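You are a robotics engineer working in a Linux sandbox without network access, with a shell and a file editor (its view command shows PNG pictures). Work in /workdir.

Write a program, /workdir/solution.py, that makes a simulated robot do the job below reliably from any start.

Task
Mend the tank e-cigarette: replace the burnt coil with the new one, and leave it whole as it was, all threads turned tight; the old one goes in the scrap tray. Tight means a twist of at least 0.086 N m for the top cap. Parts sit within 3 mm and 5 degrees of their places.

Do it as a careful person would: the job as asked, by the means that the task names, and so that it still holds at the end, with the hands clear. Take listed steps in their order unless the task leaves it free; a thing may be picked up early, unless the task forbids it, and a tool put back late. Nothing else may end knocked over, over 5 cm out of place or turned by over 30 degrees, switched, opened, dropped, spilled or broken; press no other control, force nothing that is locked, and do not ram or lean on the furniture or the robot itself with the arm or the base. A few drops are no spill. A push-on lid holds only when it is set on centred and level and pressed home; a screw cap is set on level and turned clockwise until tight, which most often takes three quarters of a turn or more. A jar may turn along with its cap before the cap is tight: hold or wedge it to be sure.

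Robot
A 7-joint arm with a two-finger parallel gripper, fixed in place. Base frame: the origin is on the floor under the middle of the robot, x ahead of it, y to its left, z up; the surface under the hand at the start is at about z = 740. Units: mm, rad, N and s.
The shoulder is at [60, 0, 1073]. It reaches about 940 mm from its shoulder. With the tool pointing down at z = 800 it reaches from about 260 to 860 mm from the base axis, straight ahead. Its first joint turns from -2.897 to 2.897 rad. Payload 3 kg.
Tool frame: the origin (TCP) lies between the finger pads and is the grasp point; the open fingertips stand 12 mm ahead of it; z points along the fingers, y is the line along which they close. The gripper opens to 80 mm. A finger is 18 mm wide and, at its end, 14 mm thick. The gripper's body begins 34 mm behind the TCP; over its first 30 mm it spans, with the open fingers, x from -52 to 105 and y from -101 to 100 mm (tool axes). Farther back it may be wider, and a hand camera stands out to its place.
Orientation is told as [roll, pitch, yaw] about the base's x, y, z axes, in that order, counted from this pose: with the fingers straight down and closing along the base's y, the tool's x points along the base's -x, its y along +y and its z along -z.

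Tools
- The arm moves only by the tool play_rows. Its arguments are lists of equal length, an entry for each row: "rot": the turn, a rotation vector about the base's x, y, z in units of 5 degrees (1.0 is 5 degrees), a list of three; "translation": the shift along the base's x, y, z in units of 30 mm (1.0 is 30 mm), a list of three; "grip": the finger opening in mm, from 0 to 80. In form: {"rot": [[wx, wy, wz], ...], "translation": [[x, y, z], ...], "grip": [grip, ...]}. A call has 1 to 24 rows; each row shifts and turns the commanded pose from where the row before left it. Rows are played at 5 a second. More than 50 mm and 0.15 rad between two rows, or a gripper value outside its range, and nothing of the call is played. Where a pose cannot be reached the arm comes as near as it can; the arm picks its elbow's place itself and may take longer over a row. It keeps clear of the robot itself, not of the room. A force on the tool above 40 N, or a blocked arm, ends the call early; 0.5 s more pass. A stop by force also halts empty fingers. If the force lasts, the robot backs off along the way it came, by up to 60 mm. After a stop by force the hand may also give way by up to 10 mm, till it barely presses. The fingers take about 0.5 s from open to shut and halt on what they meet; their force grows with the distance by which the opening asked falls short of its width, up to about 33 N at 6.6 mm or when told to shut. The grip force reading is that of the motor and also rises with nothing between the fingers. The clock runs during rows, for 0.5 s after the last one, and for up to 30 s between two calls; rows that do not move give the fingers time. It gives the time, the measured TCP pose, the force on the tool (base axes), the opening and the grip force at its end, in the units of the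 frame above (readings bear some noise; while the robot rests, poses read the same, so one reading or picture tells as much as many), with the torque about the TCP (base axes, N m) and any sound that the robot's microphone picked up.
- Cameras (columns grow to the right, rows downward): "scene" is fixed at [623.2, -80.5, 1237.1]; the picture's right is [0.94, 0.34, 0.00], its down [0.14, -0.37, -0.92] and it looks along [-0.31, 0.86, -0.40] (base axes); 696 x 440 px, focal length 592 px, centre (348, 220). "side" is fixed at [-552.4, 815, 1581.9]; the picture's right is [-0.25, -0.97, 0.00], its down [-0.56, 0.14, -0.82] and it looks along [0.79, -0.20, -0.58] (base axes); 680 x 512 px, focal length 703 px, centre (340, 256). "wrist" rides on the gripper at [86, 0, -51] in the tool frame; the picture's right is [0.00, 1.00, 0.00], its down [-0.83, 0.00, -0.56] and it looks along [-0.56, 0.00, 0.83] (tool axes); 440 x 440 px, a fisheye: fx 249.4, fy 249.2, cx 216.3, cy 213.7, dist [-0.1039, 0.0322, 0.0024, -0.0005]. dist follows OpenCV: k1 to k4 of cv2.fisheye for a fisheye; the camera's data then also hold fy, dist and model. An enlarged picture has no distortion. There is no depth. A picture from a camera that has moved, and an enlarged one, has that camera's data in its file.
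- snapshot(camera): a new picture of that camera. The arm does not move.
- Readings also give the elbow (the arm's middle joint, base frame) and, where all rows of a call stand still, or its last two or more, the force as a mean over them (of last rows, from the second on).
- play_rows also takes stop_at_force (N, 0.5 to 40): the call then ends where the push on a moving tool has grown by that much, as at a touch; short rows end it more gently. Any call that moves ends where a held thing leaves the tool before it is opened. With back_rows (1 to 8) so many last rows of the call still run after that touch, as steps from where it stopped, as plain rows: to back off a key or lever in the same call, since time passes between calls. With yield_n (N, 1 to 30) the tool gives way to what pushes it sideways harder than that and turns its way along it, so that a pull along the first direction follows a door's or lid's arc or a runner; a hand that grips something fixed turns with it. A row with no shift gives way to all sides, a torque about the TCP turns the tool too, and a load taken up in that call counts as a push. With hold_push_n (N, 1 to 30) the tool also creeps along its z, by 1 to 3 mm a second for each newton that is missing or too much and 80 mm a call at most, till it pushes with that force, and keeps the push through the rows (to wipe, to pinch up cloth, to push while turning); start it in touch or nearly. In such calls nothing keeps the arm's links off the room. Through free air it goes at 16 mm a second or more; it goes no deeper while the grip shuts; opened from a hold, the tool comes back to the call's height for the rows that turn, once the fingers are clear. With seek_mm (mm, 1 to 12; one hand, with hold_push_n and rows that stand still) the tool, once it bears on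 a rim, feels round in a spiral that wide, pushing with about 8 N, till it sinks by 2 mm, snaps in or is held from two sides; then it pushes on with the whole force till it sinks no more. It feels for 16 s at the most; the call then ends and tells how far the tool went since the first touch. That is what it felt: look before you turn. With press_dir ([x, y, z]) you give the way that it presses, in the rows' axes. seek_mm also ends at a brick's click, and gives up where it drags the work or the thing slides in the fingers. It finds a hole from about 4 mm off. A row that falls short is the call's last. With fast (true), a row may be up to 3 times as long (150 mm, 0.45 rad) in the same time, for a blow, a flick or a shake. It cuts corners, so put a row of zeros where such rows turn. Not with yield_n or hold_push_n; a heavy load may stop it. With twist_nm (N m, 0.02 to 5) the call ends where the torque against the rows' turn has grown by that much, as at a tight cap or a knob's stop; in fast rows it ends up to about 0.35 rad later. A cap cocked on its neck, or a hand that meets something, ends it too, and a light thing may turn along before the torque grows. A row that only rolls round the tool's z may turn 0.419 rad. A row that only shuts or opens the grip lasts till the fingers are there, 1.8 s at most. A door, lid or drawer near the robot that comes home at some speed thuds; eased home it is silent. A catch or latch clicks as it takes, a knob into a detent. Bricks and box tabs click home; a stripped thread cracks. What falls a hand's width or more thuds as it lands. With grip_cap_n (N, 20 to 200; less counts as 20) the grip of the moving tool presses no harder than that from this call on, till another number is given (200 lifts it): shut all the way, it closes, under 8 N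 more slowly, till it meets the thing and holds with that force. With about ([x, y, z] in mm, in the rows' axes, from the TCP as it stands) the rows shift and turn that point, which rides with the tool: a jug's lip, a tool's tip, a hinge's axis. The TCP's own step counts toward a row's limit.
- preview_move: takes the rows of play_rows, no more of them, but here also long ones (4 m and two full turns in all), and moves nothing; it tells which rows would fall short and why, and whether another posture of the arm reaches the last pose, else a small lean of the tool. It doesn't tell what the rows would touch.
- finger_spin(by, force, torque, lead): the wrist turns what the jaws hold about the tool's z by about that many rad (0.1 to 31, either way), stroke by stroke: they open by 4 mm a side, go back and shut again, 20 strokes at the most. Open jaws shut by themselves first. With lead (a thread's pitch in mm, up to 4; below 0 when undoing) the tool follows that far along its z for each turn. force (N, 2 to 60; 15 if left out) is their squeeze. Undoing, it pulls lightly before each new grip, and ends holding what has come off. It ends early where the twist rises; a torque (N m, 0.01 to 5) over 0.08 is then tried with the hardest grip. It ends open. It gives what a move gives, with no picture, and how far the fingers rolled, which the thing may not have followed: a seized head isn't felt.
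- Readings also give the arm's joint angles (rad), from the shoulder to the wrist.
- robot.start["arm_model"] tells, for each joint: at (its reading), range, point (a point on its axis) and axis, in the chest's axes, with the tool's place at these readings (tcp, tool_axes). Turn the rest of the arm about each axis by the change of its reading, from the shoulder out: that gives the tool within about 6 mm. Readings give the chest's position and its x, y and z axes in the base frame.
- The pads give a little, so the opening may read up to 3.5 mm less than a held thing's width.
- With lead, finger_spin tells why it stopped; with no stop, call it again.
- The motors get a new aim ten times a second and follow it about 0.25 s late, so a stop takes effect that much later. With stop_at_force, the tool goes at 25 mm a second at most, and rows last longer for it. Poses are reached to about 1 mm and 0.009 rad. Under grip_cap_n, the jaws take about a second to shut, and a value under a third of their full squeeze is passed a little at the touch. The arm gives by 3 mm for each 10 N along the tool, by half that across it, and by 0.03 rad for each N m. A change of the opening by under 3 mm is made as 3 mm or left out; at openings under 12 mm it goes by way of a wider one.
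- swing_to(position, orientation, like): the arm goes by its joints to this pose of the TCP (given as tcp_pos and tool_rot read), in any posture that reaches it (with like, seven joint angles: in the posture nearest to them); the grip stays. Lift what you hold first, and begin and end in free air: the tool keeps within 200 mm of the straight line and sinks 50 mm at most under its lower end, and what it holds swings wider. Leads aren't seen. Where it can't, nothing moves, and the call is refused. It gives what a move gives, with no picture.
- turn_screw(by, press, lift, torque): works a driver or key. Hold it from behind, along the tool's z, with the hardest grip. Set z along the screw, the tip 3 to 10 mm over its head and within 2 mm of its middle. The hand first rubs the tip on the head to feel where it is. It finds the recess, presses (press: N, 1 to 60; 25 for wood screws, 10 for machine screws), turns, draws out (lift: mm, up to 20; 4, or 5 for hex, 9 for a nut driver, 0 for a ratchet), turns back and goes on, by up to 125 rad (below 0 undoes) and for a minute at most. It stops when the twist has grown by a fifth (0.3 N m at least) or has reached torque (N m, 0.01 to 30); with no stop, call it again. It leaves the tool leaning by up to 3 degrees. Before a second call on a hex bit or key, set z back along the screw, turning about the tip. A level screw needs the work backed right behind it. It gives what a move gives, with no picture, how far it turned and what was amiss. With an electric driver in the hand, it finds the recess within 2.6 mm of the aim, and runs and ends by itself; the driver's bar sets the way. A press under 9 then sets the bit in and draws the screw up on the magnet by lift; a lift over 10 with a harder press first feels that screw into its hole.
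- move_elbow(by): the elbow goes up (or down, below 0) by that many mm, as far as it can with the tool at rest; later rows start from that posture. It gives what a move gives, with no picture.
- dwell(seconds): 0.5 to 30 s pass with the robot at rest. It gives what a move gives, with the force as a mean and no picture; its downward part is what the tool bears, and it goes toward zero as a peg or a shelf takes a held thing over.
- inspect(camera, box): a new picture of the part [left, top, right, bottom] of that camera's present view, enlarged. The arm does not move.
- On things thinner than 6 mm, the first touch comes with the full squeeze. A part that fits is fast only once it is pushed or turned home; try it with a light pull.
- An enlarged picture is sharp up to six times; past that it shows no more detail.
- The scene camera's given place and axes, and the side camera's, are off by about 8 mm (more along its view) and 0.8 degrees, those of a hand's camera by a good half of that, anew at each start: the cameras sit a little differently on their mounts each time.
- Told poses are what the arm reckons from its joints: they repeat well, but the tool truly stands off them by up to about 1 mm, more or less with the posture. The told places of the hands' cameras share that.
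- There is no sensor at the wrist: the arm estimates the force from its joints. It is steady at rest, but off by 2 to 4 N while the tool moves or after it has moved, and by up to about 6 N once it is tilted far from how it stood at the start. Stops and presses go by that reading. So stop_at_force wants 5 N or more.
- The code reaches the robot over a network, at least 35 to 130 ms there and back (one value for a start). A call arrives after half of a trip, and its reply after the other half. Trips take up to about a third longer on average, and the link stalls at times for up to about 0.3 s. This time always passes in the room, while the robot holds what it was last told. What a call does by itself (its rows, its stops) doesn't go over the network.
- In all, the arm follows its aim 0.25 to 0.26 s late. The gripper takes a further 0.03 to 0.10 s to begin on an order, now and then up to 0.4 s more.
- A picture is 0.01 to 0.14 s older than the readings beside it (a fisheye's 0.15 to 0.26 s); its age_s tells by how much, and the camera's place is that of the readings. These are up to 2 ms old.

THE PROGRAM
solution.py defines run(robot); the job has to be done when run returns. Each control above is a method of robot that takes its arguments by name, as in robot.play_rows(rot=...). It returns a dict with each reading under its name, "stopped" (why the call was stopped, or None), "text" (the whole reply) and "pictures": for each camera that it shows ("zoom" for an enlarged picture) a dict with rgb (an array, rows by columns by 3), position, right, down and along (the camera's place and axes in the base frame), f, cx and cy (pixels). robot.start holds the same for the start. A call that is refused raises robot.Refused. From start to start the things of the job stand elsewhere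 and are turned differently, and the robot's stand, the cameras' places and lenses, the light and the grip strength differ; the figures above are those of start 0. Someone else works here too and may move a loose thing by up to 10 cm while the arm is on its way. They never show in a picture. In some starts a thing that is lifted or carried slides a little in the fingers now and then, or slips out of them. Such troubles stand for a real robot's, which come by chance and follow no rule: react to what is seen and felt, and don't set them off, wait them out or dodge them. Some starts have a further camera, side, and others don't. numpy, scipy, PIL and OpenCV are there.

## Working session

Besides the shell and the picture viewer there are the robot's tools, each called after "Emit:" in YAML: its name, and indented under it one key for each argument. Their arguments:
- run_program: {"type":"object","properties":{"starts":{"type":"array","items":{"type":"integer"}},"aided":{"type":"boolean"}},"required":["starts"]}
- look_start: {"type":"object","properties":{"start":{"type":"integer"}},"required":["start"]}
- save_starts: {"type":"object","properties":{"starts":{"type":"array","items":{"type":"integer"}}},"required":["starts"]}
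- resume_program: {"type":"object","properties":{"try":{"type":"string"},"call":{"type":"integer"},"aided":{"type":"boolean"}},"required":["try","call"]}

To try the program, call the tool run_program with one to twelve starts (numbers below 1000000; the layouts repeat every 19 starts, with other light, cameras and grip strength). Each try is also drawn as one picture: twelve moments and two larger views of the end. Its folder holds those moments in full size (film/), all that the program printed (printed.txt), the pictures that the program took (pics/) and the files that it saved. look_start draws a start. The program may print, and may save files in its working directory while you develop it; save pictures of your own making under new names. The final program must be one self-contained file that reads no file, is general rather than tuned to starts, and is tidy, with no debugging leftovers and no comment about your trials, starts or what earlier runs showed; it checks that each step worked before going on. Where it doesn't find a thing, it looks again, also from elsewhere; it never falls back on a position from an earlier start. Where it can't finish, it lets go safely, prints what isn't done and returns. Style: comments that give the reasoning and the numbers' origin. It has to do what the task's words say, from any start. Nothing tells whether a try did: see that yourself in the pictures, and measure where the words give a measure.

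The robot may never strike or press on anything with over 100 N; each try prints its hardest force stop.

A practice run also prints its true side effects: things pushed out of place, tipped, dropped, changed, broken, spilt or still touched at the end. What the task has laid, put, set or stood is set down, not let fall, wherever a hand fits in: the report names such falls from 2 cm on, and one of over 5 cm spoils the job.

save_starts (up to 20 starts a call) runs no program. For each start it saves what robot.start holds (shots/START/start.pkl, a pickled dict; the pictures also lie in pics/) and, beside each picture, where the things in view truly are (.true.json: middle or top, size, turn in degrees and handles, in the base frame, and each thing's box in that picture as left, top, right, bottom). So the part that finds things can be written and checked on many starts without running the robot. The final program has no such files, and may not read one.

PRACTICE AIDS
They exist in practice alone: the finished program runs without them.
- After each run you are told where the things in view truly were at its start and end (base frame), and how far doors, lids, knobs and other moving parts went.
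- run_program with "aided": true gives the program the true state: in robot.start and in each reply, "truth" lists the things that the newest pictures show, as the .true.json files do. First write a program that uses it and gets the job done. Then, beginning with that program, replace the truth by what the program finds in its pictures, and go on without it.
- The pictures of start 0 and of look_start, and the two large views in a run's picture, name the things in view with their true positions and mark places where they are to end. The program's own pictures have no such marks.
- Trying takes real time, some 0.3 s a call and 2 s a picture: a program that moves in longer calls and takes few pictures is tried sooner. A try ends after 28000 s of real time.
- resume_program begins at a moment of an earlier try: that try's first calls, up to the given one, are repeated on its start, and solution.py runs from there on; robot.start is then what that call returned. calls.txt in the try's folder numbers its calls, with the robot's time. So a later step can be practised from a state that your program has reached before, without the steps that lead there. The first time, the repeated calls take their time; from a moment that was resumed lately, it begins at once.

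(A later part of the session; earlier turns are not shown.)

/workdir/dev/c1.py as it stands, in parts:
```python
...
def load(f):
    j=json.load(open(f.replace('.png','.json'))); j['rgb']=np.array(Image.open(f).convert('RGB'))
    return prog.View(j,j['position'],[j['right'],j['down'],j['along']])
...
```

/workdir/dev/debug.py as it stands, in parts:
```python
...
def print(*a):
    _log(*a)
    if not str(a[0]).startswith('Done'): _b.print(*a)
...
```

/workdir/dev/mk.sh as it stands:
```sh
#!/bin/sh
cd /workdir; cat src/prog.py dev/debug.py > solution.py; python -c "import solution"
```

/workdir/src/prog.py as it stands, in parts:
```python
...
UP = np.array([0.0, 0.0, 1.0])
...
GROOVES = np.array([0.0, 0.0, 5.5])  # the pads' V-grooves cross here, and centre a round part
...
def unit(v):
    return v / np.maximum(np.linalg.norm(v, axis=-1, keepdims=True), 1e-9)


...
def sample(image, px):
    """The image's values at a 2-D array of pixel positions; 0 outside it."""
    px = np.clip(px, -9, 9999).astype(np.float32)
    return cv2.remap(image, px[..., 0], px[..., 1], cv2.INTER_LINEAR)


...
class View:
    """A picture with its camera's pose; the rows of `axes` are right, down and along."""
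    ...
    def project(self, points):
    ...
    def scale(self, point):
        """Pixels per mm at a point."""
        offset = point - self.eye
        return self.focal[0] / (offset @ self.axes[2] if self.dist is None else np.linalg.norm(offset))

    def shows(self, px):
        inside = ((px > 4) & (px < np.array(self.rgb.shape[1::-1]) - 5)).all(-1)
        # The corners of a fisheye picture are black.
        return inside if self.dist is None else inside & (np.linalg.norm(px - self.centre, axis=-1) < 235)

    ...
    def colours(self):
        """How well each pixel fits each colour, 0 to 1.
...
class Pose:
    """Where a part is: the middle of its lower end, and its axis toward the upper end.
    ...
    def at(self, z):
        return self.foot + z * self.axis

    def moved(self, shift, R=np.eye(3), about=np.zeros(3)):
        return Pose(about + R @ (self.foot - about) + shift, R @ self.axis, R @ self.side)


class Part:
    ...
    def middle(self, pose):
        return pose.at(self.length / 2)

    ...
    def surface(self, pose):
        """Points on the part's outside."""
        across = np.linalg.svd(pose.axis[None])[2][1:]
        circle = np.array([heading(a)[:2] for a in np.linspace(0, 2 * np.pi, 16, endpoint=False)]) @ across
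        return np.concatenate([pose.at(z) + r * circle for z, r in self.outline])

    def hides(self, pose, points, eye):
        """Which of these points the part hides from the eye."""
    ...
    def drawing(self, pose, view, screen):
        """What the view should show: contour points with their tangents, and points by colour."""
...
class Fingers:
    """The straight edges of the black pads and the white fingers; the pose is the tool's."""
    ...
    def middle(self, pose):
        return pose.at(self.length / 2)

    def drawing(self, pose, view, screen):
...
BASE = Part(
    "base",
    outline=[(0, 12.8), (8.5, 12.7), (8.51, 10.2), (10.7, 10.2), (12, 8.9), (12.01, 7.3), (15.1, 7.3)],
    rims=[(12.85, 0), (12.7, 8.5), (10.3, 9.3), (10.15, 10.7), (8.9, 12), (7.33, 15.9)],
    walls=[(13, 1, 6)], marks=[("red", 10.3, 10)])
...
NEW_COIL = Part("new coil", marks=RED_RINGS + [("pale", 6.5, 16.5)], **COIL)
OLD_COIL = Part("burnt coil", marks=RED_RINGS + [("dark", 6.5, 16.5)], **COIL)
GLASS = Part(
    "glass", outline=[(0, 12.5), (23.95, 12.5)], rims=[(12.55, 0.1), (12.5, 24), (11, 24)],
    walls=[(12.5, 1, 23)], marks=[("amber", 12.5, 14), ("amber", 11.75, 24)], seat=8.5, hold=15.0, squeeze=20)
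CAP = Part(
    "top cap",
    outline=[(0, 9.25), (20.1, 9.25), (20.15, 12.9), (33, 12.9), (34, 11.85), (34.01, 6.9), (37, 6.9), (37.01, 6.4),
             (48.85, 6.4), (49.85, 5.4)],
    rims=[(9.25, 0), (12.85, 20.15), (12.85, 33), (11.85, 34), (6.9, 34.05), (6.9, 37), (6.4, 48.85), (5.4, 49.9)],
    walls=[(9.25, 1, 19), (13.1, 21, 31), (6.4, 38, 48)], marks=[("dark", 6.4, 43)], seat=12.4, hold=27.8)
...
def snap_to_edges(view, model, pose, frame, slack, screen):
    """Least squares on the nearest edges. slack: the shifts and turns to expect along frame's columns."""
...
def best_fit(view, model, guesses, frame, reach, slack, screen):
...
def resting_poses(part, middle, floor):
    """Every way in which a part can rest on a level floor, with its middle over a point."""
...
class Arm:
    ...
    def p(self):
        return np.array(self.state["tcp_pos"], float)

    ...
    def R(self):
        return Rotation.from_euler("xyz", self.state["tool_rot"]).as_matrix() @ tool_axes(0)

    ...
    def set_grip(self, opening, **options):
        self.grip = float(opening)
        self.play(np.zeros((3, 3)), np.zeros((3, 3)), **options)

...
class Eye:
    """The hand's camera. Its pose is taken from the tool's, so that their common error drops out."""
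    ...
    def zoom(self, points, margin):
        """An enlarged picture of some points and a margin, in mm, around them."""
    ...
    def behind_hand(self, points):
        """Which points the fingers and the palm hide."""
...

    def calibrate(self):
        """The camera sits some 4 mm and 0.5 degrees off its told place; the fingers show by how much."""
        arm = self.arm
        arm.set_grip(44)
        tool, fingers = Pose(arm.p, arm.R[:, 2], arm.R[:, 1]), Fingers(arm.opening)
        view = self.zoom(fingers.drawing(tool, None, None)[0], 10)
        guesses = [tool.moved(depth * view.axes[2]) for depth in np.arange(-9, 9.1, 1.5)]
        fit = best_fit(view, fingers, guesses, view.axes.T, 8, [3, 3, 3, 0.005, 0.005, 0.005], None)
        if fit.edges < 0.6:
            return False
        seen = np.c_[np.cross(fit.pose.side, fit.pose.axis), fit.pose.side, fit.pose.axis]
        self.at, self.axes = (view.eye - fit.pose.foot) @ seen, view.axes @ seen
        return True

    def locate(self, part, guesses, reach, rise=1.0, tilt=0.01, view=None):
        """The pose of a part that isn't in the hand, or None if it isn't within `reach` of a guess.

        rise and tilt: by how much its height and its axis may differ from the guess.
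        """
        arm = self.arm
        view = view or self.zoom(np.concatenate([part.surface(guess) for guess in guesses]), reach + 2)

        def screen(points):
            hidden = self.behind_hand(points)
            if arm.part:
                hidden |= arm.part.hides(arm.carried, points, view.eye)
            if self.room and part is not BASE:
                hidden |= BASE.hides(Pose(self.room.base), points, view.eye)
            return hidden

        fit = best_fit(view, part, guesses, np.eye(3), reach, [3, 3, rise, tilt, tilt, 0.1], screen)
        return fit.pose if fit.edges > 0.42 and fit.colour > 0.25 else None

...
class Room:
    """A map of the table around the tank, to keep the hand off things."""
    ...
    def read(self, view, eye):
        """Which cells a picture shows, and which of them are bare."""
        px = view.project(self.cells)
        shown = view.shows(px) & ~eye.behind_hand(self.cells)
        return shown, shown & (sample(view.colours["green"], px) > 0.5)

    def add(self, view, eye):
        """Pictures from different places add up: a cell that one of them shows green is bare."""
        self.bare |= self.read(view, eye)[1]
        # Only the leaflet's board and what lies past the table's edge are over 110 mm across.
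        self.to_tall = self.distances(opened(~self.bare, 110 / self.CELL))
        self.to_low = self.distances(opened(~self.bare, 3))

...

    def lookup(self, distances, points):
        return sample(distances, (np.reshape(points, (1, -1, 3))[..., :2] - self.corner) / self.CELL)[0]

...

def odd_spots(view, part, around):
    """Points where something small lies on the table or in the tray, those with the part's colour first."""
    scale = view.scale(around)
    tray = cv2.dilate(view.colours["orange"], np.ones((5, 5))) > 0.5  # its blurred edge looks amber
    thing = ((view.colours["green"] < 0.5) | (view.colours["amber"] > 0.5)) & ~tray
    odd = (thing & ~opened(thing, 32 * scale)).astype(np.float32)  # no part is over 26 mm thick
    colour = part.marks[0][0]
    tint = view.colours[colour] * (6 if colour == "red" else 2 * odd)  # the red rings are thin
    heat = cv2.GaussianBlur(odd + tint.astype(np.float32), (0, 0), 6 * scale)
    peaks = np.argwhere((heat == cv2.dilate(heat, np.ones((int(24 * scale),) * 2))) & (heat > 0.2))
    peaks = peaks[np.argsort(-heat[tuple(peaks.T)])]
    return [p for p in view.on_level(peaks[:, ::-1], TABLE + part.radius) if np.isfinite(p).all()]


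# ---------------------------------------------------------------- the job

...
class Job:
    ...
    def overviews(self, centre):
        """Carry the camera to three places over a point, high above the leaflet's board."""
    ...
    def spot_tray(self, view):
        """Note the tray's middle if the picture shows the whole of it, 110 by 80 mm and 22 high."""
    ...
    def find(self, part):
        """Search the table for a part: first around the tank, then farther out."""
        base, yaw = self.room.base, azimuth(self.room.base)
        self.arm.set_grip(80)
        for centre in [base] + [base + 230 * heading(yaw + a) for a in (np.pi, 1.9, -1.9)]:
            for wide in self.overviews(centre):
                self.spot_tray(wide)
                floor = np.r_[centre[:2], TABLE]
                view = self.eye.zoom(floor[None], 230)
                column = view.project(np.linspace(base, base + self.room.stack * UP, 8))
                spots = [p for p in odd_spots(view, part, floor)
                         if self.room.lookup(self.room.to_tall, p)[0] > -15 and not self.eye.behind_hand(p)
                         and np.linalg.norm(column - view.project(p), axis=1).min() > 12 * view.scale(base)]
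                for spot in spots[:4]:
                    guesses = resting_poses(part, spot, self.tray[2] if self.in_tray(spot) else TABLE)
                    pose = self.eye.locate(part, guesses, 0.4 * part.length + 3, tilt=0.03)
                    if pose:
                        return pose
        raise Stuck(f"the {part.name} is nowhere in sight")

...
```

View /tmp/m.png

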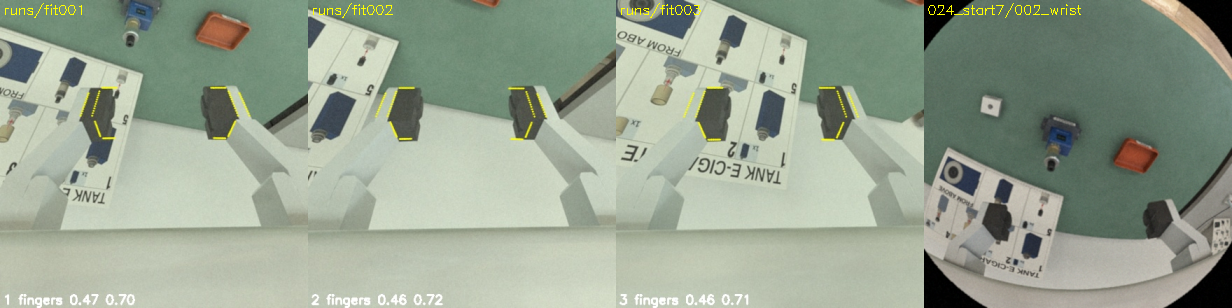

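```bash
cd /workdir; python - <<'E'
s=open('src/prog.py').read()
old=s[s.index("    def calibrate(self):"):s.index("    def locate(self")]
new='''    def calibrate(self):
        """The camera sits some 5 mm off its told place, more along its view; the fingers show by how much."""
        arm = self.arm
        arm.set_grip(44)
        tool, fingers = Pose(arm.p, arm.R[:, 2], arm.R[:, 1]), Fingers(arm.opening)
        for reach, depth in ((16, 27), (2, 1.5)):
            view = self.zoom(fingers.drawing(tool, None, None)[0], reach + 5)
            guesses = [tool.moved(d * view.axes[2]) for d in np.arange(-depth, depth + 0.1, 1.5)]
            fit = best_fit(view, fingers, guesses, view.axes.T, reach, [3, 3, 3, 0.005, 0.005, 0.005], None)
            if fit.edges < 0.65:
                return False
            seen = np.c_[np.cross(fit.pose.side, fit.pose.axis), fit.pose.side, fit.pose.axis]
            self.at, self.axes = (view.eye - fit.pose.foot) @ seen, view.axes @ seen
        return True

'''
s=s.replace(old,new)
old=s[s.index("def odd_spots("):s.index("# ---------------------------------------------------------------- the job")]
s=s.replace(old,"")
s=s.replace('''    def lookup(self, distances, points):''','''    def odd_spots(self, view, eye, part):
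        """Points where something of a part's size lies on the table or in the tray, the likeliest first."""
        level = self.cells + part.radius * UP
        px = view.project(level)
        green, amber, orange, tint = (sample(view.colours[name], px)
                                      for name in ("green", "amber", "orange", part.marks[0][0]))
        tray = cv2.dilate(orange, np.ones((3, 3)))  # its blurred edge looks amber or red
        thing = np.maximum(1 - green, amber) * (1 - tray)
        thing[~view.shows(px) | eye.behind_hand(level) | (self.to_tall < 0)] = 1

        def around(image, radii):
            return cv2.GaussianBlur(image, (0, 0), radii * part.radius / self.CELL)

        heat = (around(thing, 0.8) - 1.3 * around(thing, 2.2)) * (1 + 2 * around(tint * thing, 0.8))
        peaks = (heat == cv2.dilate(heat, np.ones((11, 11)))) & (heat > 0.04)
        # The tank's own parts don't count.
        tank = view.project(np.linspace(self.base, self.base + self.stack * UP, 8))
        return [p for p in level[peaks][np.argsort(-heat[peaks])]
                if np.linalg.norm(tank - view.project(p), axis=1).min() > 14 * view.scale(self.base)]

    def lookup(self, distances, points):''')
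old=s[s.index("            for wide in self.overviews(centre):"):s.index("                    guesses = resting_poses(part, spot")]
new='''            for view in self.overviews(centre):
                self.spot_tray(view)
                for spot in self.room.odd_spots(view, self.eye, part)[:6]:
'''
s=s.replace(old,new)
s=s.replace("        self.arm.set_grip(80)\n        for centre in","        for centre in")
open('src/prog.py','w').write(s)
E
cat > dev/rp.py <<'E'
"""offline replay helpers"""
import sys,pickle,glob,cv2,numpy as np
sys.path.insert(0,'/workdir/src'); import prog; from prog import *
np.set_printoptions(suppress=True,precision=2,linewidth=200)
PARTS={p.name:p for p in (BASE,NEW_COIL,OLD_COIL,GLASS,CAP)}
class FA: pass
def view_of(d,eye=None,axes=None):
    pic=dict(d['pic']); pic['rgb']=cv2.imdecode(d['png'],1)
    return View(pic,d['eye'] if eye is None else eye,d['axes'] if axes is None else axes,d['gain'])
def eye_of(d):
    a=FA(); a.p,a.R,a.opening=d['p'],d['R'],d['opening']; a.part=PARTS.get(d.get('part'))
    if a.part: a.held=Pose(*d['held']); a.carried=a.held.moved(a.p,a.R)
    e=Eye.__new__(Eye); e.arm=a; e.at=d['at']; e.axes=d['cam']; e.room=None
    if d.get('base') is not None: e.room=FA(); e.room.base=d['base']
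    return e
def L(f): return pickle.load(open(f,'rb'))
E
cat > dev/t2.py <<'E'
from rp import *
for f in sorted(glob.glob('/workdir/runs/024*/over.pkl')):
    ds=L(f); room=Room(ds[0]['base']); vs=[view_of(d) for d in ds]
    for d,v in zip(ds,vs): room.add(v,eye_of(d))
    t=np.array(ds[-1]['truth']['new coil']['middle']); out=[]
    for d,v in zip(ds,vs):
        sp=room.odd_spots(v,eye_of(d),NEW_COIL)
        e=[np.linalg.norm((p-t)[:2]) for p in sp]
        out.append('%d/%d(%.0f)'%(np.argmin(e),len(e),min(e)) if e and min(e)<16 else '-/%d'%len(e))
    print(f.split('/')[-2],out)
d=L('/workdir/runs/024_start7/fit001.pkl'); v=view_of(d); tool=Pose(d['p'],d['R'][:,2],d['R'][:,1])
fit=best_fit(v,Fingers(d['opening']),[tool.moved(x*v.axes[2]) for x in np.arange(-27,27.1,1.5)],v.axes.T,16,[3,3,3,.005,.005,.005],None)
print(fit.edges,(fit.pose.foot-tool.foot)@v.axes.T)
E
python dev/t2.py
```

```text
Traceback (most recent call last):
  File "/workdir/dev/t2.py", line 5, in <module>
    t=np.array(ds[-1]['truth']['new coil']['middle']); out=[]
               ~~~~~~~~~~~~~~~~~~~~~~~~~~~^^^^^^^^^^
KeyError: 'middle'
```

```bash
cd /workdir; python -c "
import sys; sys.path.insert(0,'dev')
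from rp import *
print(L('runs/024_start1/over.pkl')[-1]['truth']['new coil'])"
```

```text
{'name': 'new coil', 'centre': [460.0, 517.0, 747.0], 'size': [14.0, 14.0, 21.0], 'yaw': -146.0, 'tilt': 93, 'foot_top_z': [739.0, 755.0]}
```

```bash
cd /workdir; sed -i "s/\['middle'\]/['centre']/" dev/t2.py; python dev/t2.py
```

```text
024_start1 ['0/30(4)', '-/22', '0/19(3)']
024_start10 ['0/31(3)', '0/33(5)', '0/33(5)']
024_start11 ['0/36(4)', '0/28(1)', '0/24(6)']
024_start12 ['0/32(2)', '0/25(2)', '0/24(1)']
024_start13 ['0/31(1)', '0/23(1)', '0/22(1)']
024_start14 ['0/30(2)', '0/26(1)', '0/17(2)']
024_start15 ['0/23(1)', '0/25(1)', '0/27(1)']
024_start5 ['0/17(5)', '0/24(5)', '0/22(4)']
024_start6 ['0/26(1)', '1/28(2)', '0/22(1)']
024_start8 ['0/27(2)', '0/27(4)', '0/27(3)']
024_start9 ['0/22(2)', '0/27(2)', '0/22(2)']
0.875 [  1.39  -0.53 -13.38]
```

```bash
cd /workdir; cat > dev/t3.py <<'E'
from rp import *
# depth bias of each model: refit with free height
import collections
rows=collections.defaultdict(list)
for run in sys.argv[1:]:
  for f in sorted(glob.glob(run+'/fit*.pkl')):
    d=L(f)
    if d['name']=='fingers' or d['edges']<0.7: continue
    part=PARTS[d['name']]; v=view_of(d); e=eye_of(d); pose=Pose(*d['fit'])
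    held=d['part']==d['name']
    def screen(p):
        h=e.behind_hand(p)
        if e.arm.part and not held: h|=e.arm.part.hides(e.arm.carried,p,v.eye)
        if e.room and part is not BASE and not held: h|=BASE.hides(Pose(e.room.base),p,v.eye)
        return h
    for _ in range(2): fit=snap_to_edges(v,part,pose,np.eye(3),[5,5,5,.02,.02,.1],screen); pose=fit.pose
    if held:
        h=pose.moved(-d['R'].T@d['p'],d['R'].T); g=h.at((GROOVES-h.foot)@h.axis)-GROOVES
        rows[d['name'],'held','up' if abs(h.axis[2])>.8 else 'lying'].append(g); continue
    low=part.surface(pose)[:,2].min(); hh=v.eye[2]-part.middle(pose)[2]
    if low<760: rows[d['name'],'table',int(hh//40)*40].append([hh,low-740,0])
    else:
        t=d['truth'].get('top cap') ; head=unit((pose.foot-v.eye)*[1,1,0])
        rows[d['name'],'tank',int(hh//40)*40].append([hh,pose.foot[2]-825.3-part.seat,0])
for k in sorted(rows,key=str): a=np.array(rows[k]); print(k,len(a),a.mean(0),a.std(0))
E
python dev/t3.py runs/023_start[234]
```

```text
('base', 'tank', 120) 6 [130.86   0.55   0.  ] [5.75 0.73 0.  ]
('base', 'tank', 80) 3 [83.82 -0.95  0.  ] [1.6  0.26 0.  ]
('burnt coil', 'held', 'up') 6 [0.17 0.01 0.  ] [0.21 0.07 0.  ]
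('burnt coil', 'tank', 40) 3 [64.41 -1.7   0.  ] [1.87 0.43 0.  ]
('burnt coil', 'tank', 80) 6 [99.27 -1.69  0.  ] [5.28 0.18 0.  ]
('glass', 'held', 'up') 12 [-0.2  -0.03 -0.  ] [0.31 0.04 0.  ]
('glass', 'table', 160) 3 [188.46   1.61   0.  ] [1.73 0.3  0.  ]
('glass', 'table', 40) 3 [62.52 -0.7   0.  ] [1.94 0.49 0.  ]
('glass', 'table', 80) 3 [101.83   0.01   0.  ] [2.02 0.16 0.  ]
('glass', 'tank', 120) 2 [128.83   0.68   0.  ] [0.78 0.07 0.  ]
('glass', 'tank', 40) 3 [62.75 -0.99  0.  ] [2.21 0.37 0.  ]
('glass', 'tank', 80) 9 [98.13 -0.07  0.  ] [3.11 0.38 0.  ]
('new coil', 'held', 'lying') 12 [ 0.08 -0.06  1.62] [0.25 0.07 0.62]
('new coil', 'table', 160) 5 [196.62  -0.97   0.  ] [1.99 0.25 0.  ]
('new coil', 'table', 360) 1 [362.17   0.16   0.  ] [0. 0. 0.]
('new coil', 'table', 40) 6 [60.  -1.8  0. ] [1.72 0.21 0.  ]
('new coil', 'table', 80) 6 [99.43 -1.62  0.  ] [1.82 0.21 0.  ]
('new coil', 'tank', 80) 3 [99.35 -1.45  0.  ] [2.21 0.22 0.  ]
('top cap', 'held', 'up') 12 [-0.02 -0.03  0.  ] [0.34 0.03 0.  ]
('top cap', 'table', 160) 3 [176.82  -0.05   0.  ] [1.28 0.36 0.  ]
('top cap', 'table', 40) 3 [62.11 -1.46  0.  ] [1.75 0.36 0.  ]
('top cap', 'table', 80) 3 [101.52  -1.06   0.  ] [2.09 0.29 0.  ]
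('top cap', 'tank', 240) 3 [248.39   0.99   0.  ] [1.9  0.38 0.  ]
('top cap', 'tank', 40) 3 [61.84 -1.47  0.  ] [2.1  0.14 0.  ]
('top cap', 'tank', 80) 9 [107.6   -1.05   0.  ] [5.42 0.27 0.  ]
```

```bash
cd /workdir; dev/mk.sh
```

```text
(no output)
```

Emit:
run_program:
  starts: [1,5,6,7,8,9,10,11]
  aided: true

```text
start 1: the program ran to its end; ended at 178 s after 89 calls; force stops 0; side effects: none; picture: runs/025_start1/film.png
truly, at the start (base frame, mm): tank glass middle [389.0, 530.0, 846.0], turned -45.0 degrees; new coil middle [460.0, 517.0, 747.0], turned -146.0 degrees; top cap middle [389.0, 530.0, 855.0], turned -45.0 degrees; mouthpiece middle [389.0, 530.0, 877.0], turned -45.0 degrees; scrap tray top [315.0, 464.0, 744.0], turned -97.0 degrees
truly, at the end (base frame, mm): tank glass middle [407.0, 432.0, 752.0], turned 16.0 degrees; new coil middle [460.0, 517.0, 747.0], turned -146.0 degrees; top cap middle [300.0, 577.0, 757.0], turned 8.0 degrees; mouthpiece middle [300.0, 577.0, 779.0], turned 8.0 degrees; burnt coil middle [317.0, 466.0, 754.0], turned -82.0 degrees; scrap tray top [315.0, 464.0, 744.0], turned -97.0 degrees; returned e-cigarette middle [382.0, 537.0, 793.0], turned -45.0 degrees; tank leaflet middle [628.0, 597.0, 873.0], turned -30.0 degrees; coil block middle [502.0, 403.0, 748.0], turned -45.0 degrees; scrap tray middle [315.0, 464.0, 751.0], turned -97.0 degrees
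Stopped: the hand has no room to take the new coil. Not done: push in the new coil; set the glass on; screw the top cap tight.

start 5: the program ran to its end; ended at 387 s after 182 calls; force stops 0; side effects: none; picture: runs/025_start5/film.png
truly, at the start (base frame, mm): tank glass middle [600.0, 100.0, 846.0], turned -90.0 degrees; new coil middle [625.0, -17.0, 747.0], turned 51.0 degrees; top cap middle [600.0, 100.0, 855.0], turned -90.0 degrees; mouthpiece middle [600.0, 100.0, 877.0], turned -90.0 degrees; scrap tray top [686.0, 149.0, 744.0], turned -86.0 degrees
truly, at the end (base frame, mm): tank glass middle [600.0, 100.0, 846.0], turned -93.0 degrees; new coil middle [600.0, 100.0, 845.0], turned -136.0 degrees; top cap middle [600.0, 100.0, 855.0], turned 71.0 degrees; mouthpiece middle [600.0, 100.0, 877.0], turned 71.0 degrees; burnt coil middle [685.0, 149.0, 754.0], turned -110.0 degrees; scrap tray top [686.0, 149.0, 744.0], turned -85.0 degrees; returned e-cigarette middle [600.0, 109.0, 793.0], turned -90.0 degrees; scrap tray middle [686.0, 149.0, 751.0], turned -85.0 degrees; coil block middle [590.0, -70.0, 748.0], turned -90.0 degrees; tank leaflet middle [884.0, 137.0, 873.0], turned -87.0 degrees

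start 6: the program ran to its end; ended at 355 s after 162 calls; force stops 0; side effects: none; picture: runs/025_start6/film.png
truly, at the start (base frame, mm): tank glass middle [354.0, 636.0, 846.0], turned -45.0 degrees; new coil middle [377.0, 453.0, 747.0], turned -31.0 degrees; top cap middle [354.0, 636.0, 855.0], turned -45.0 degrees; mouthpiece middle [354.0, 636.0, 877.0], turned -45.0 degrees; scrap tray top [198.0, 792.0, 744.0], turned -45.0 degrees; returned e-cigarette middle [347.0, 643.0, 793.0], turned -45.0 degrees
truly, at the end (base frame, mm): tank glass middle [354.0, 636.0, 846.0], turned -46.0 degrees; new coil middle [354.0, 636.0, 845.0], turned -61.0 degrees; top cap middle [354.0, 636.0, 855.0], turned 106.0 degrees; mouthpiece middle [354.0, 636.0, 877.0], turned 106.0 degrees; burnt coil middle [197.0, 789.0, 754.0], turned -30.0 degrees; scrap tray top [198.0, 792.0, 744.0], turned -45.0 degrees; returned e-cigarette middle [347.0, 642.0, 793.0], turned -45.0 degrees; coil block middle [467.0, 509.0, 748.0], turned -45.0 degrees; tank leaflet middle [599.0, 786.0, 873.0], turned -33.0 degrees; scrap tray middle [198.0, 792.0, 751.0], turned -45.0 degrees

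start 7: the program ran to its end; ended at 409 s after 255 calls; force stops 0; side effects: none; picture: runs/025_start7/film.png
truly, at the start (base frame, mm): tank glass middle [354.0, 566.0, 846.0], turned -45.0 degrees; new coil middle [393.0, 628.0, 747.0], turned 132.0 degrees; top cap middle [354.0, 566.0, 855.0], turned -45.0 degrees; mouthpiece middle [354.0, 566.0, 877.0], turned -45.0 degrees; scrap tray top [198.0, 721.0, 744.0], turned -45.0 degrees
truly, at the end (base frame, mm): tank glass middle [259.0, 532.0, 752.0], turned 132.0 degrees; new coil middle [393.0, 628.0, 747.0], turned 132.0 degrees; top cap middle [308.0, 476.0, 757.0], turned -50.0 degrees; mouthpiece middle [308.0, 476.0, 779.0], turned -50.0 degrees; burnt coil middle [199.0, 722.0, 754.0], turned -29.0 degrees; scrap tray top [198.0, 721.0, 744.0], turned -45.0 degrees; returned e-cigarette middle [347.0, 572.0, 793.0], turned -45.0 degrees; coil block middle [467.0, 438.0, 748.0], turned -45.0 degrees; tank leaflet middle [653.0, 684.0, 873.0], turned -52.0 degrees; scrap tray middle [198.0, 721.0, 751.0], turned -45.0 degrees
While trying to put the new coil on: the hand can't get to its place.
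While trying to put the new coil on: the hand can't get to its place.
While trying to put the new coil on: the hand can't get to its place.
While trying to put the new coil on: the hand can't get to its place.
While trying to put the new coil on: the hand can't get to its place.
While trying to put the new coil on: the hand can't get to its place.
Stopped: couldn't put the new coil on. Not done: push in the new coil; set the glass on; screw the top cap tight.

start 8: the program ran to its end; ended at 360 s after 160 calls; force stops 0; side effects: none; picture: runs/025_start8/film.png
truly, at the start (base frame, mm): tank glass middle [600.0, 100.0, 846.0], turned -90.0 degrees; new coil middle [507.0, -54.0, 747.0], turned 58.0 degrees; top cap middle [600.0, 100.0, 855.0], turned -90.0 degrees; mouthpiece middle [600.0, 100.0, 877.0], turned -90.0 degrees; scrap tray top [600.0, 320.0, 744.0], turned -90.0 degrees; coil block middle [590.0, -70.0, 748.0], turned -90.0 degrees; returned e-cigarette middle [600.0, 109.0, 793.0], turned -90.0 degrees
truly, at the end (base frame, mm): tank glass middle [601.0, 101.0, 846.0], turned -121.0 degrees; new coil middle [600.0, 101.0, 844.0], turned -115.0 degrees; top cap middle [600.0, 101.0, 855.0], turned 72.0 degrees; mouthpiece middle [600.0, 101.0, 877.0], turned 72.0 degrees; burnt coil middle [601.0, 321.0, 754.0], turned -70.0 degrees; scrap tray top [600.0, 320.0, 744.0], turned -90.0 degrees; returned e-cigarette middle [600.0, 110.0, 793.0], turned -90.0 degrees; tank leaflet middle [831.0, 54.0, 873.0], turned -107.0 degrees; coil block middle [590.0, -70.0, 748.0], turned -90.0 degrees; scrap tray middle [600.0, 320.0, 751.0], turned -90.0 degrees

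start 9: the program ran to its end; ended at 371 s after 176 calls; force stops 0; side effects: none; picture: runs/025_start9/film.png
truly, at the start (base frame, mm): tank glass middle [566.0, 566.0, 846.0], turned -45.0 degrees; new coil middle [617.0, 511.0, 747.0], turned 103.0 degrees; top cap middle [566.0, 566.0, 855.0], turned -45.0 degrees; mouthpiece middle [566.0, 566.0, 877.0], turned -45.0 degrees; scrap tray top [503.0, 655.0, 744.0], turned 18.0 degrees
truly, at the end (base frame, mm): tank glass middle [566.0, 565.0, 846.0], turned -163.0 degrees; new coil middle [566.0, 566.0, 844.0], turned -76.0 degrees; top cap middle [566.0, 566.0, 855.0], turned 120.0 degrees; mouthpiece middle [566.0, 566.0, 877.0], turned 120.0 degrees; burnt coil middle [505.0, 656.0, 754.0], turned -12.0 degrees; scrap tray top [503.0, 655.0, 744.0], turned 18.0 degrees; returned e-cigarette middle [559.0, 572.0, 793.0], turned -44.0 degrees; scrap tray middle [503.0, 655.0, 751.0], turned 18.0 degrees; tank leaflet middle [768.0, 717.0, 873.0], turned -38.0 degrees; coil block middle [679.0, 438.0, 748.0], turned -45.0 degrees

start 10: the program ran to its end; ended at 370 s after 183 calls; force stops 5, the hardest at 40 N; side effects: none; picture: runs/025_start10/film.png
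truly, at the start (base frame, mm): tank glass middle [600.0, 100.0, 846.0], turned -90.0 degrees; new coil middle [479.0, -54.0, 747.0], turned 172.0 degrees; top cap middle [600.0, 100.0, 855.0], turned -90.0 degrees; mouthpiece middle [600.0, 100.0, 877.0], turned -90.0 degrees; scrap tray top [600.0, 320.0, 744.0], turned -90.0 degrees; returned e-cigarette middle [600.0, 109.0, 793.0], turned -90.0 degrees; coil block middle [590.0, -70.0, 748.0], turned -90.0 degrees
truly, at the end (base frame, mm): tank glass middle [600.0, 100.0, 846.0], turned -87.0 degrees; new coil middle [600.0, 100.0, 845.0], turned -114.0 degrees; top cap middle [600.0, 100.0, 855.0], turned 62.0 degrees; mouthpiece middle [600.0, 100.0, 877.0], turned 62.0 degrees; burnt coil middle [601.0, 319.0, 754.0], turned -69.0 degrees; scrap tray top [600.0, 320.0, 744.0], turned -90.0 degrees; returned e-cigarette middle [600.0, 109.0, 793.0], turned -89.0 degrees; tank leaflet middle [847.0, 181.0, 873.0], turned -73.0 degrees; coil block middle [590.0, -70.0, 748.0], turned -90.0 degrees; scrap tray middle [600.0, 320.0, 751.0], turned -90.0 degrees
While trying to put the new coil on: the fingers missed the new coil.

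start 11: the program ran to its end; ended at 378 s after 178 calls; force stops 0; side effects: none; picture: runs/025_start11/film.png
truly, at the start (base frame, mm): tank glass middle [389.0, 530.0, 846.0], turned -45.0 degrees; new coil middle [369.0, 638.0, 747.0], turned 1.0 degrees; top cap middle [389.0, 530.0, 855.0], turned -45.0 degrees; mouthpiece middle [389.0, 530.0, 877.0], turned -45.0 degrees; scrap tray top [233.0, 686.0, 744.0], turned -45.0 degrees
truly, at the end (base frame, mm): tank glass middle [389.0, 531.0, 846.0], turned -40.0 degrees; new coil middle [389.0, 530.0, 845.0], turned -64.0 degrees; top cap middle [389.0, 531.0, 855.0], turned 93.0 degrees; mouthpiece middle [389.0, 531.0, 877.0], turned 93.0 degrees; burnt coil middle [234.0, 687.0, 754.0], turned -26.0 degrees; scrap tray top [233.0, 686.0, 744.0], turned -45.0 degrees; returned e-cigarette middle [382.0, 537.0, 793.0], turned -44.0 degrees; coil block middle [502.0, 403.0, 748.0], turned -45.0 degrees; scrap tray middle [233.0, 686.0, 751.0], turned -45.0 degrees; tank leaflet middle [692.0, 678.0, 873.0], turned -54.0 degrees
```

```bash
cd /workdir; echo 7; awk '/Done: put the burnt/{f=1} f' runs/025_start7/log.txt | head -22 | cut -c1-260; echo 10;  awk '/Done: put the burnt/{f=1} f' runs/025_start10/log.txt | head -42 | cut -c1-300
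```

```text
7
Done: put the burnt coil in the tray
 92 t=191 play_r n=13  p=[393.2, 627.3, 889.9] q7=0.16 o=60.1 F=[-0.5, 0.6, -0.5] 
   fit027 new coil   n=38 reach=12 foot [400.36 619.32 746.87] axis [-0.67   0.738 -0.08 ] edges 0.67 colour 1.00  (7.1 px/mm, 1.3s)
 95 t=194 play_r n=12  p=[394.5, 626.4, 889.7] q7=0.29 o=37.0 F=[2.2, 0.8, -1.2] out of reach, approached as far as the arm can: row 6 (row 6: the arm is stretched; short by 2.0 mm and 0.052 rad)
   fit028 new coil   n=5 reach=10 foot [399.79 618.27 746.35] axis [-0.674  0.735 -0.076] edges 0.68 colour 1.00  (6.6 px/mm, 0.3s)
 97 t=196 play_r n=3  p=[393.5, 626.8, 889.3] q7=0.28 o=37.0 F=[1.7, 0.5, -1.5] out of reach, approached as far as the arm can: row 1 (row 1: the arm is stretched; short by 1.0 mm and 0.087 rad)
 98 t=203 play_r n=24 {'stop_at_force': 9} p=[393.2, 624.5, 771.9] q7=0.25 o=37.0 F=[1.6, 0.4, -1.9] out of reach, approached as far as the arm can: row 22 (row 22: the arm is stretched; short by 6.0 mm and 0.0 rad)
   fit029 new coil   n=5 reach=4 foot [400.59 618.99 744.58] axis [-0.677  0.733 -0.064] edges 0.68 colour 1.00  (10.8 px/mm, 0.2s)
100 t=204 play_r n=3  p=[392.4, 624.4, 772.1] q7=0.25 o=37.0 F=[2.1, -0.4, -2.2] out of reach, approached as far as the arm can: row 1 (row 1: the arm is stretched; short by 10.0 mm and 0.087 rad)
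101 t=204 play_r n=3  p=[391.8, 622.7, 771.7] q7=0.25 o=37.0 F=[1.4, 0.8, -1.4] out of reach, approached as far as the arm can: row 1 (row 1: the arm is stretched; short by 10.0 mm and 0.07 rad)
102 t=205 play_r n=3  p=[390.9, 621.9, 770.4] q7=0.25 o=37.0 F=[1.7, 0.8, -1.0] out of reach, approached as far as the arm can: row 1 (row 1: the arm is stretched; short by 10.0 mm and 0.07 rad)
103 t=206 play_r n=3  p=[391.4, 621.6, 770.5] q7=0.26 o=37.0 F=[1.4, 0.7, -1.9] out of reach, approached as far as the arm can: row 1 (row 1: the arm is stretched; short by 9.0 mm and 0.07 rad)
104 t=207 play_r n=3  p=[391.0, 620.8, 770.0] q7=0.26 o=37.0 F=[1.3, -0.2, -1.5] out of reach, approached as far as the arm can: row 1 (row 1: the arm is stretched; short by 10.0 mm and 0.07 rad)
105 t=208 play_r n=3  p=[390.6, 619.6, 769.8] q7=0.25 o=37.0 F=[2.1, 0.6, -1.4] out of reach, approached as far as the arm can: row 1 (row 1: the arm is stretched; short by 10.0 mm and 0.07 rad)
While trying to put the new coil on: the hand can't get to its place.
106 t=209 play_r n=3  p=[390.5, 619.5, 769.7] q7=0.25 o=51.2 F=[2.1, 0.7, -1.3] 
107 t=210 play_r n=3  p=[390.7, 619.7, 814.3] q7=0.25 o=51.2 F=[1.0, 0.9, -1.4] 
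108 t=212 play_r n=10  p=[390.2, 619.1, 941.5] q7=0.27 o=51.2 F=[0.2, 0.2, -2.0] out of reach, approached as far as the arm can: row 5 (row 5: the arm is stretched; short by 9.0 mm and 0.0 rad)
109 t=215 play_r n=7  p=[302.9, 467.1, 1060.7] q7=-0.00 o=51.2 F=[1.1, 1.0, -1.6] 
   fit030 new coil   n=38 reach=11 foot [313.07 483.53 760.67] axis [-0.001 -0.008 -1.   ] edges 0.50 colour 0.00  (3.7 px/mm, 1.4s)
   fit031 new coil   n=38 reach=11 foot [269.51 539.75 747.73] axis [-0.942 -0.329 -0.062] edges 0.27 colour 0.00  (3.5 px/mm, 1.2s)
   fit032 new coil   n=38 reach=11 foot [-118.99  702.24  747.57] axis [-0.998  0.02  -0.057] edges 0.12 colour 0.00  (1.4 px/mm, 1.2s)
10
Done: put the burnt coil in the tray
 84 t=173 play_r n=19  p=[479.6, -55.9, 890.1] q7=-0.02 o=59.9 F=[0.3, 0.9, 1.2] 
   fit021 new coil   n=38 reach=12 foot [489.41 -56.64 747.01] axis [-0.989  0.141 -0.052] edges 0.85 colour 1.00  (6.7 px/mm, 1.1s)
 87 t=177 play_r n=7  p=[473.3, -53.6, 792.9] q7=0.39 o=29.0 F=[0.2, -1.0, 1.9] 
   fit022 new coil   n=5 reach=10 foot [489.51 -56.33 746.05] axis [-0.989  0.139 -0.053] edges 0.82 colour 1.00  (8.6 px/mm, 0.4s)
 89 t=178 play_r n=2  p=[473.3, -53.7, 793.2] q7=0.37 o=29.0 F=[0.0, -1.2, 1.0] 
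 90 t=181 play_r n=9 {'stop_at_force': 9} p=[473.2, -54.5, 752.7] q7=0.49 o=29.0 F=[1.2, 0.5, 0.3] 
   fit023 new coil   n=5 reach=4 foot [490.12 -56.42 745.27] axis [-0.989  0.14  -0.057] edges 0.85 colour 1.00  (10.8 px/mm, 0.2s)
 92 t=182 play_r n=2  p=[473.4, -54.2, 752.5] q7=0.48 o=29.0 F=[-0.2, 0.1, 0.1] stops so far: 1, the hardest at 40 N stopped in row 2: the force on the tool passed its limit at 40 N (the readings are from after the stop); the commanded pose is now the measured one
 93 t=183 play_r n=2  p=[473.5, -53.9, 752.4] q7=0.48 o=29.0 F=[-0.1, -0.1, 0.9] stops so far: 2, the hardest at 40 N stopped in row 2: the force on the tool passed its limit at 40 N (the readings are from after the stop); the commanded pose is now the measured one
 94 t=184 play_r n=2  p=[474.4, -54.8, 752.3] q7=0.48 o=29.0 F=[0.0, 0.6, 0.5] stops so far: 3, the hardest at 40 N stopped in row 2: the force on the tool passed its limit at 40 N (the readings are from after the stop); the commanded pose is now the measured one
 95 t=185 play_r n=2  p=[474.4, -54.1, 752.3] q7=0.49 o=28.8 F=[-1.1, -0.3, 4.1] stops so far: 3, the hardest at 40 N
 96 t=186 play_r n=3 {'grip_cap_n': 33} p=[473.8, -54.4, 752.7] q7=0.49 o=25.2 F=[-0.4, -0.2, 0.3] stops so far: 4, the hardest at 40 N stopped in row 1: the force on the tool passed its limit at 40 N (the readings are from after the stop); the commanded pose is now the measured one
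While trying to put the new coil on: the fingers missed the new coil.
 97 t=187 play_r n=3  p=[474.2, -54.4, 752.3] q7=0.49 o=39.2 F=[-0.1, -0.4, 0.2] stops so far: 4, the hardest at 40 N
 98 t=189 play_r n=3  p=[474.2, -54.3, 796.9] q7=0.35 o=39.2 F=[-0.1, 0.2, -0.3] stops so far: 4, the hardest at 40 N
 99 t=191 play_r n=10  p=[474.6, -53.8, 1060.1] q7=-0.21 o=39.2 F=[-0.8, 1.0, -0.9] stops so far: 4, the hardest at 40 N
100 t=193 play_r n=5  p=[491.6, 79.0, 1060.1] q7=-0.24 o=39.2 F=[-0.6, -0.3, 0.9] stops so far: 4, the hardest at 40 N
   fit024 new coil   n=38 reach=11 foot [509.6   82.51 740.09] axis [ 0.008 -0.018  1.   ] edges 0.51 colour 0.00  (3.5 px/mm, 1.2s)
   fit025 new coil   n=38 reach=11 foot [490.02 -57.55 747.63] axis [-0.988  0.145 -0.047] edges 0.63 colour 1.00  (2.7 px/mm, 1.4s)
104 t=199 play_r n=13  p=[479.8, -56.1, 889.9] q7=-0.03 o=60.1 F=[-0.1, 0.2, 1.3] stops so far: 4, the hardest at 40 N
   fit026 new coil   n=38 reach=12 foot [490.06 -56.82 747.29] axis [-0.99   0.131 -0.055] edges 0.82 colour 1.00  (6.7 px/mm, 1.2s)
107 t=203 play_r n=7  p=[473.8, -55.0, 792.8] q7=0.39 o=29.2 F=[-1.1, 0.2, 0.9] stops so far: 4, the hardest at 40 N
   fit027 new coil   n=5 reach=10 foot [490.12 -57.03 746.31] axis [-0.99   0.132 -0.052] edges 0.81 colour 1.00  (8.5 px/mm, 0.3s)
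109 t=204 play_r n=2  p=[474.3, -54.8, 793.1] q7=0.39 o=29.2 F=[-1.0, 0.1, 0.3] stops so far: 4, the hardest at 40 N
110 t=206 play_r n=9 {'stop_at_force': 9} p=[474.2, -54.3, 753.4] q7=0.52 o=29.2 F=[0.2, 0.7, 1.6] stops so far: 4, the hardest at 40 N
   fit028 new coil   n=5 reach=4 foot [490.73 -56.75 745.95] axis [-0.99   0.132 -0.057] edges 0.87 colour 1.00  (10.9 px/mm, 0.2s)
112 t=208 play_r n=2  p=[474.4, -54.3, 752.4] q7=0.52 o=29.2 F=[0.2, 1.2, -0.2] stops so far: 5, the hardest at 40 N stopped in row 2: the force on the tool passed its limit at 40 N (the readings are from after the stop); the commanded pose is now the measured one
113 t=209 play_r n=3 {'grip_cap_n': 33} p=[474.4, -54.0, 752.3] q7=0.52 o=13.1 F=[0.1, 1.1, -0.6] stops so far: 5, the hardest at 40 N
114 t=210 play_r n=2  p=[474.5, -54.4, 764.8] q7=0.48 o=13.1 F=[-0.1, 1.1, -2.4] stops so far: 5, the hardest at 40 N
   fit029 new coil   n=3 reach=4 foot [490.87 -56.62 758.66] axis [-0.989  0.139 -0.053] edges 0.80 colour 0.82  (10.3 px/mm, 0.1s)
      held [-16.51   0.03   6.18] [0.999 0.004 0.051] True
116 t=216 play_r n=24  p=[585.2, 79.6, 887.2] q7=0.67 o=13.1 F=[0.7, 0.1, 2.6] stops so far: 5, the hardest at 40 N
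117 t=217 play_r n=5  p=[596.6, 93.0, 886.8] q7=0.36 o=13.1 F=[1.4, 0.9, 2.5] stops so far: 5, the hardest at 40 N
118 t=218 play_r n=2  p=[597.1, 93.2, 887.8] q7=0.37 o=13.1 F=[1.9, 1.4, 2.2] stops so far: 5, the hardest at 40 N
   fit030 base       n=1 reach=5 foot [601.28 100.41 826.64] axis [-0.006 -0.009  1.   ] edges 0.74 colour 0.91  (6.9 px/mm, 0.1s)
120 t=220 play_r n=2  p=[598.1, 93.9, 861.5] q7=0.33 o=13.1 F=[1.7, 3.1, 4.0] stops so far: 5, the hardest at 40 N
   fit031 new coil   n=3 reach=4 foot [601.1  100.24 845.49] axis [ 0.003 -0.009  1.   ] edges 0.78 colour 0.68  (10.2 px/mm, 0.1s)
      held [-16.39   0.11   6.07] [0.999 0.006 0.051] True
122 t=223 play_r n=15 {'stop_at_force': 15} p=[598.4, 94.4, 849.7] q7=0.32 o=13.1 F=[0.0, 0.6, 15.5] heard: snap stops so far: 5, the hardest at 40 N
123 t=225 play_r n=3  p=[598.4, 94.4, 849.8] q7=0.32 o=27.2 F=[0.9, 1.4, 5.0] stops so far: 5, the hardest at 40 N
124 t=226 play_r n=2  p=[598.4, 94.6, 871.0] q7=0.34 o=27.2 F=[1.4, 2.0, 2.3] stops so far: 5, the hardest at 40 N
```

```bash
cd /workdir; python -c "
import sys; sys.path.insert(0,'dev')
from rp import *
for k,v in L(sorted(glob.glob('runs/025_start5/fit*.pkl'))[-1])['truth'].items(): print(v)"; grep -n "preview" -r runs/*/printed.txt | head -5 | cut -c1-400; python - <<'E'
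from PIL import Image
import glob
fs=sorted(glob.glob('/workdir/runs/025_start1/film/*'))
print(fs)
E
```

```text
{'name': 'tank glass', 'centre': [600.0, 100.0, 846.0], 'size': [25.0, 25.0, 24.0], 'yaw': -93.0, 'tilt': 0, 'foot_top_z': [833.0, 858.0]}
{'name': 'new coil', 'centre': [600.0, 100.0, 845.0], 'size': [14.0, 14.0, 21.0], 'yaw': -136.0, 'tilt': 0, 'foot_top_z': [834.0, 855.0]}
{'name': 'top cap', 'centre': [600.0, 100.0, 855.0], 'size': [26.0, 26.0, 34.0], 'yaw': 71.0, 'tilt': 0, 'foot_top_z': [837.0, 872.0]}
{'name': 'mouthpiece', 'centre': [600.0, 100.0, 877.0], 'size': [14.0, 14.0, 22.0], 'yaw': 71.0, 'tilt': 0, 'foot_top_z': [866.0, 888.0]}
{'name': 'scrap tray', 'centre': [686.0, 149.0, 751.0], 'size': [110.0, 80.0, 22.0], 'yaw': -85.0, 'tilt': 0, 'foot_top_z': [740.0, 762.0]}
{'name': 'returned e-cigarette', 'centre': [600.0, 109.0, 793.0], 'size': [48.0, 28.0, 95.0], 'yaw': -90.0, 'tilt': 0, 'foot_top_z': [746.0, 841.0]}
{'name': 'coil block', 'centre': [590.0, -70.0, 748.0], 'size': [50.0, 40.0, 16.0], 'yaw': -90.0, 'tilt': 0, 'foot_top_z': [740.0, 756.0]}
{'name': 'tank leaflet', 'centre': [884.0, 137.0, 873.0], 'size': [420.0, 193.0, 265.0], 'yaw': -87.0, 'tilt': 0, 'foot_top_z': [740.0, 1005.0]}
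{'name': 'burnt coil', 'centre': [685.0, 149.0, 754.0], 'size': [14.0, 14.0, 21.0], 'yaw': -110.0, 'tilt': 0, 'foot_top_z': [744.0, 765.0]}
['/workdir/runs/025_start1/film/00_0s.png', '/workdir/runs/025_start1/film/01_12s.png', '/workdir/runs/025_start1/film/02_18s.png', '/workdir/runs/025_start1/film/03_89s.png', '/workdir/runs/025_start1/film/04_98s.png', '/workdir/runs/025_start1/film/05_109s.png', '/workdir/runs/025_start1/film/06_115s.png', '/workdir/runs/025_start1/film/07_129s.png', '/workdir/runs/025_start1/film/08_137s.png', '/workdir/runs/025_start1/film/09_156s.png', '/workdir/runs/025_start1/film/10_164s.png', '/workdir/runs/025_start1/film/11_178s.png']
```

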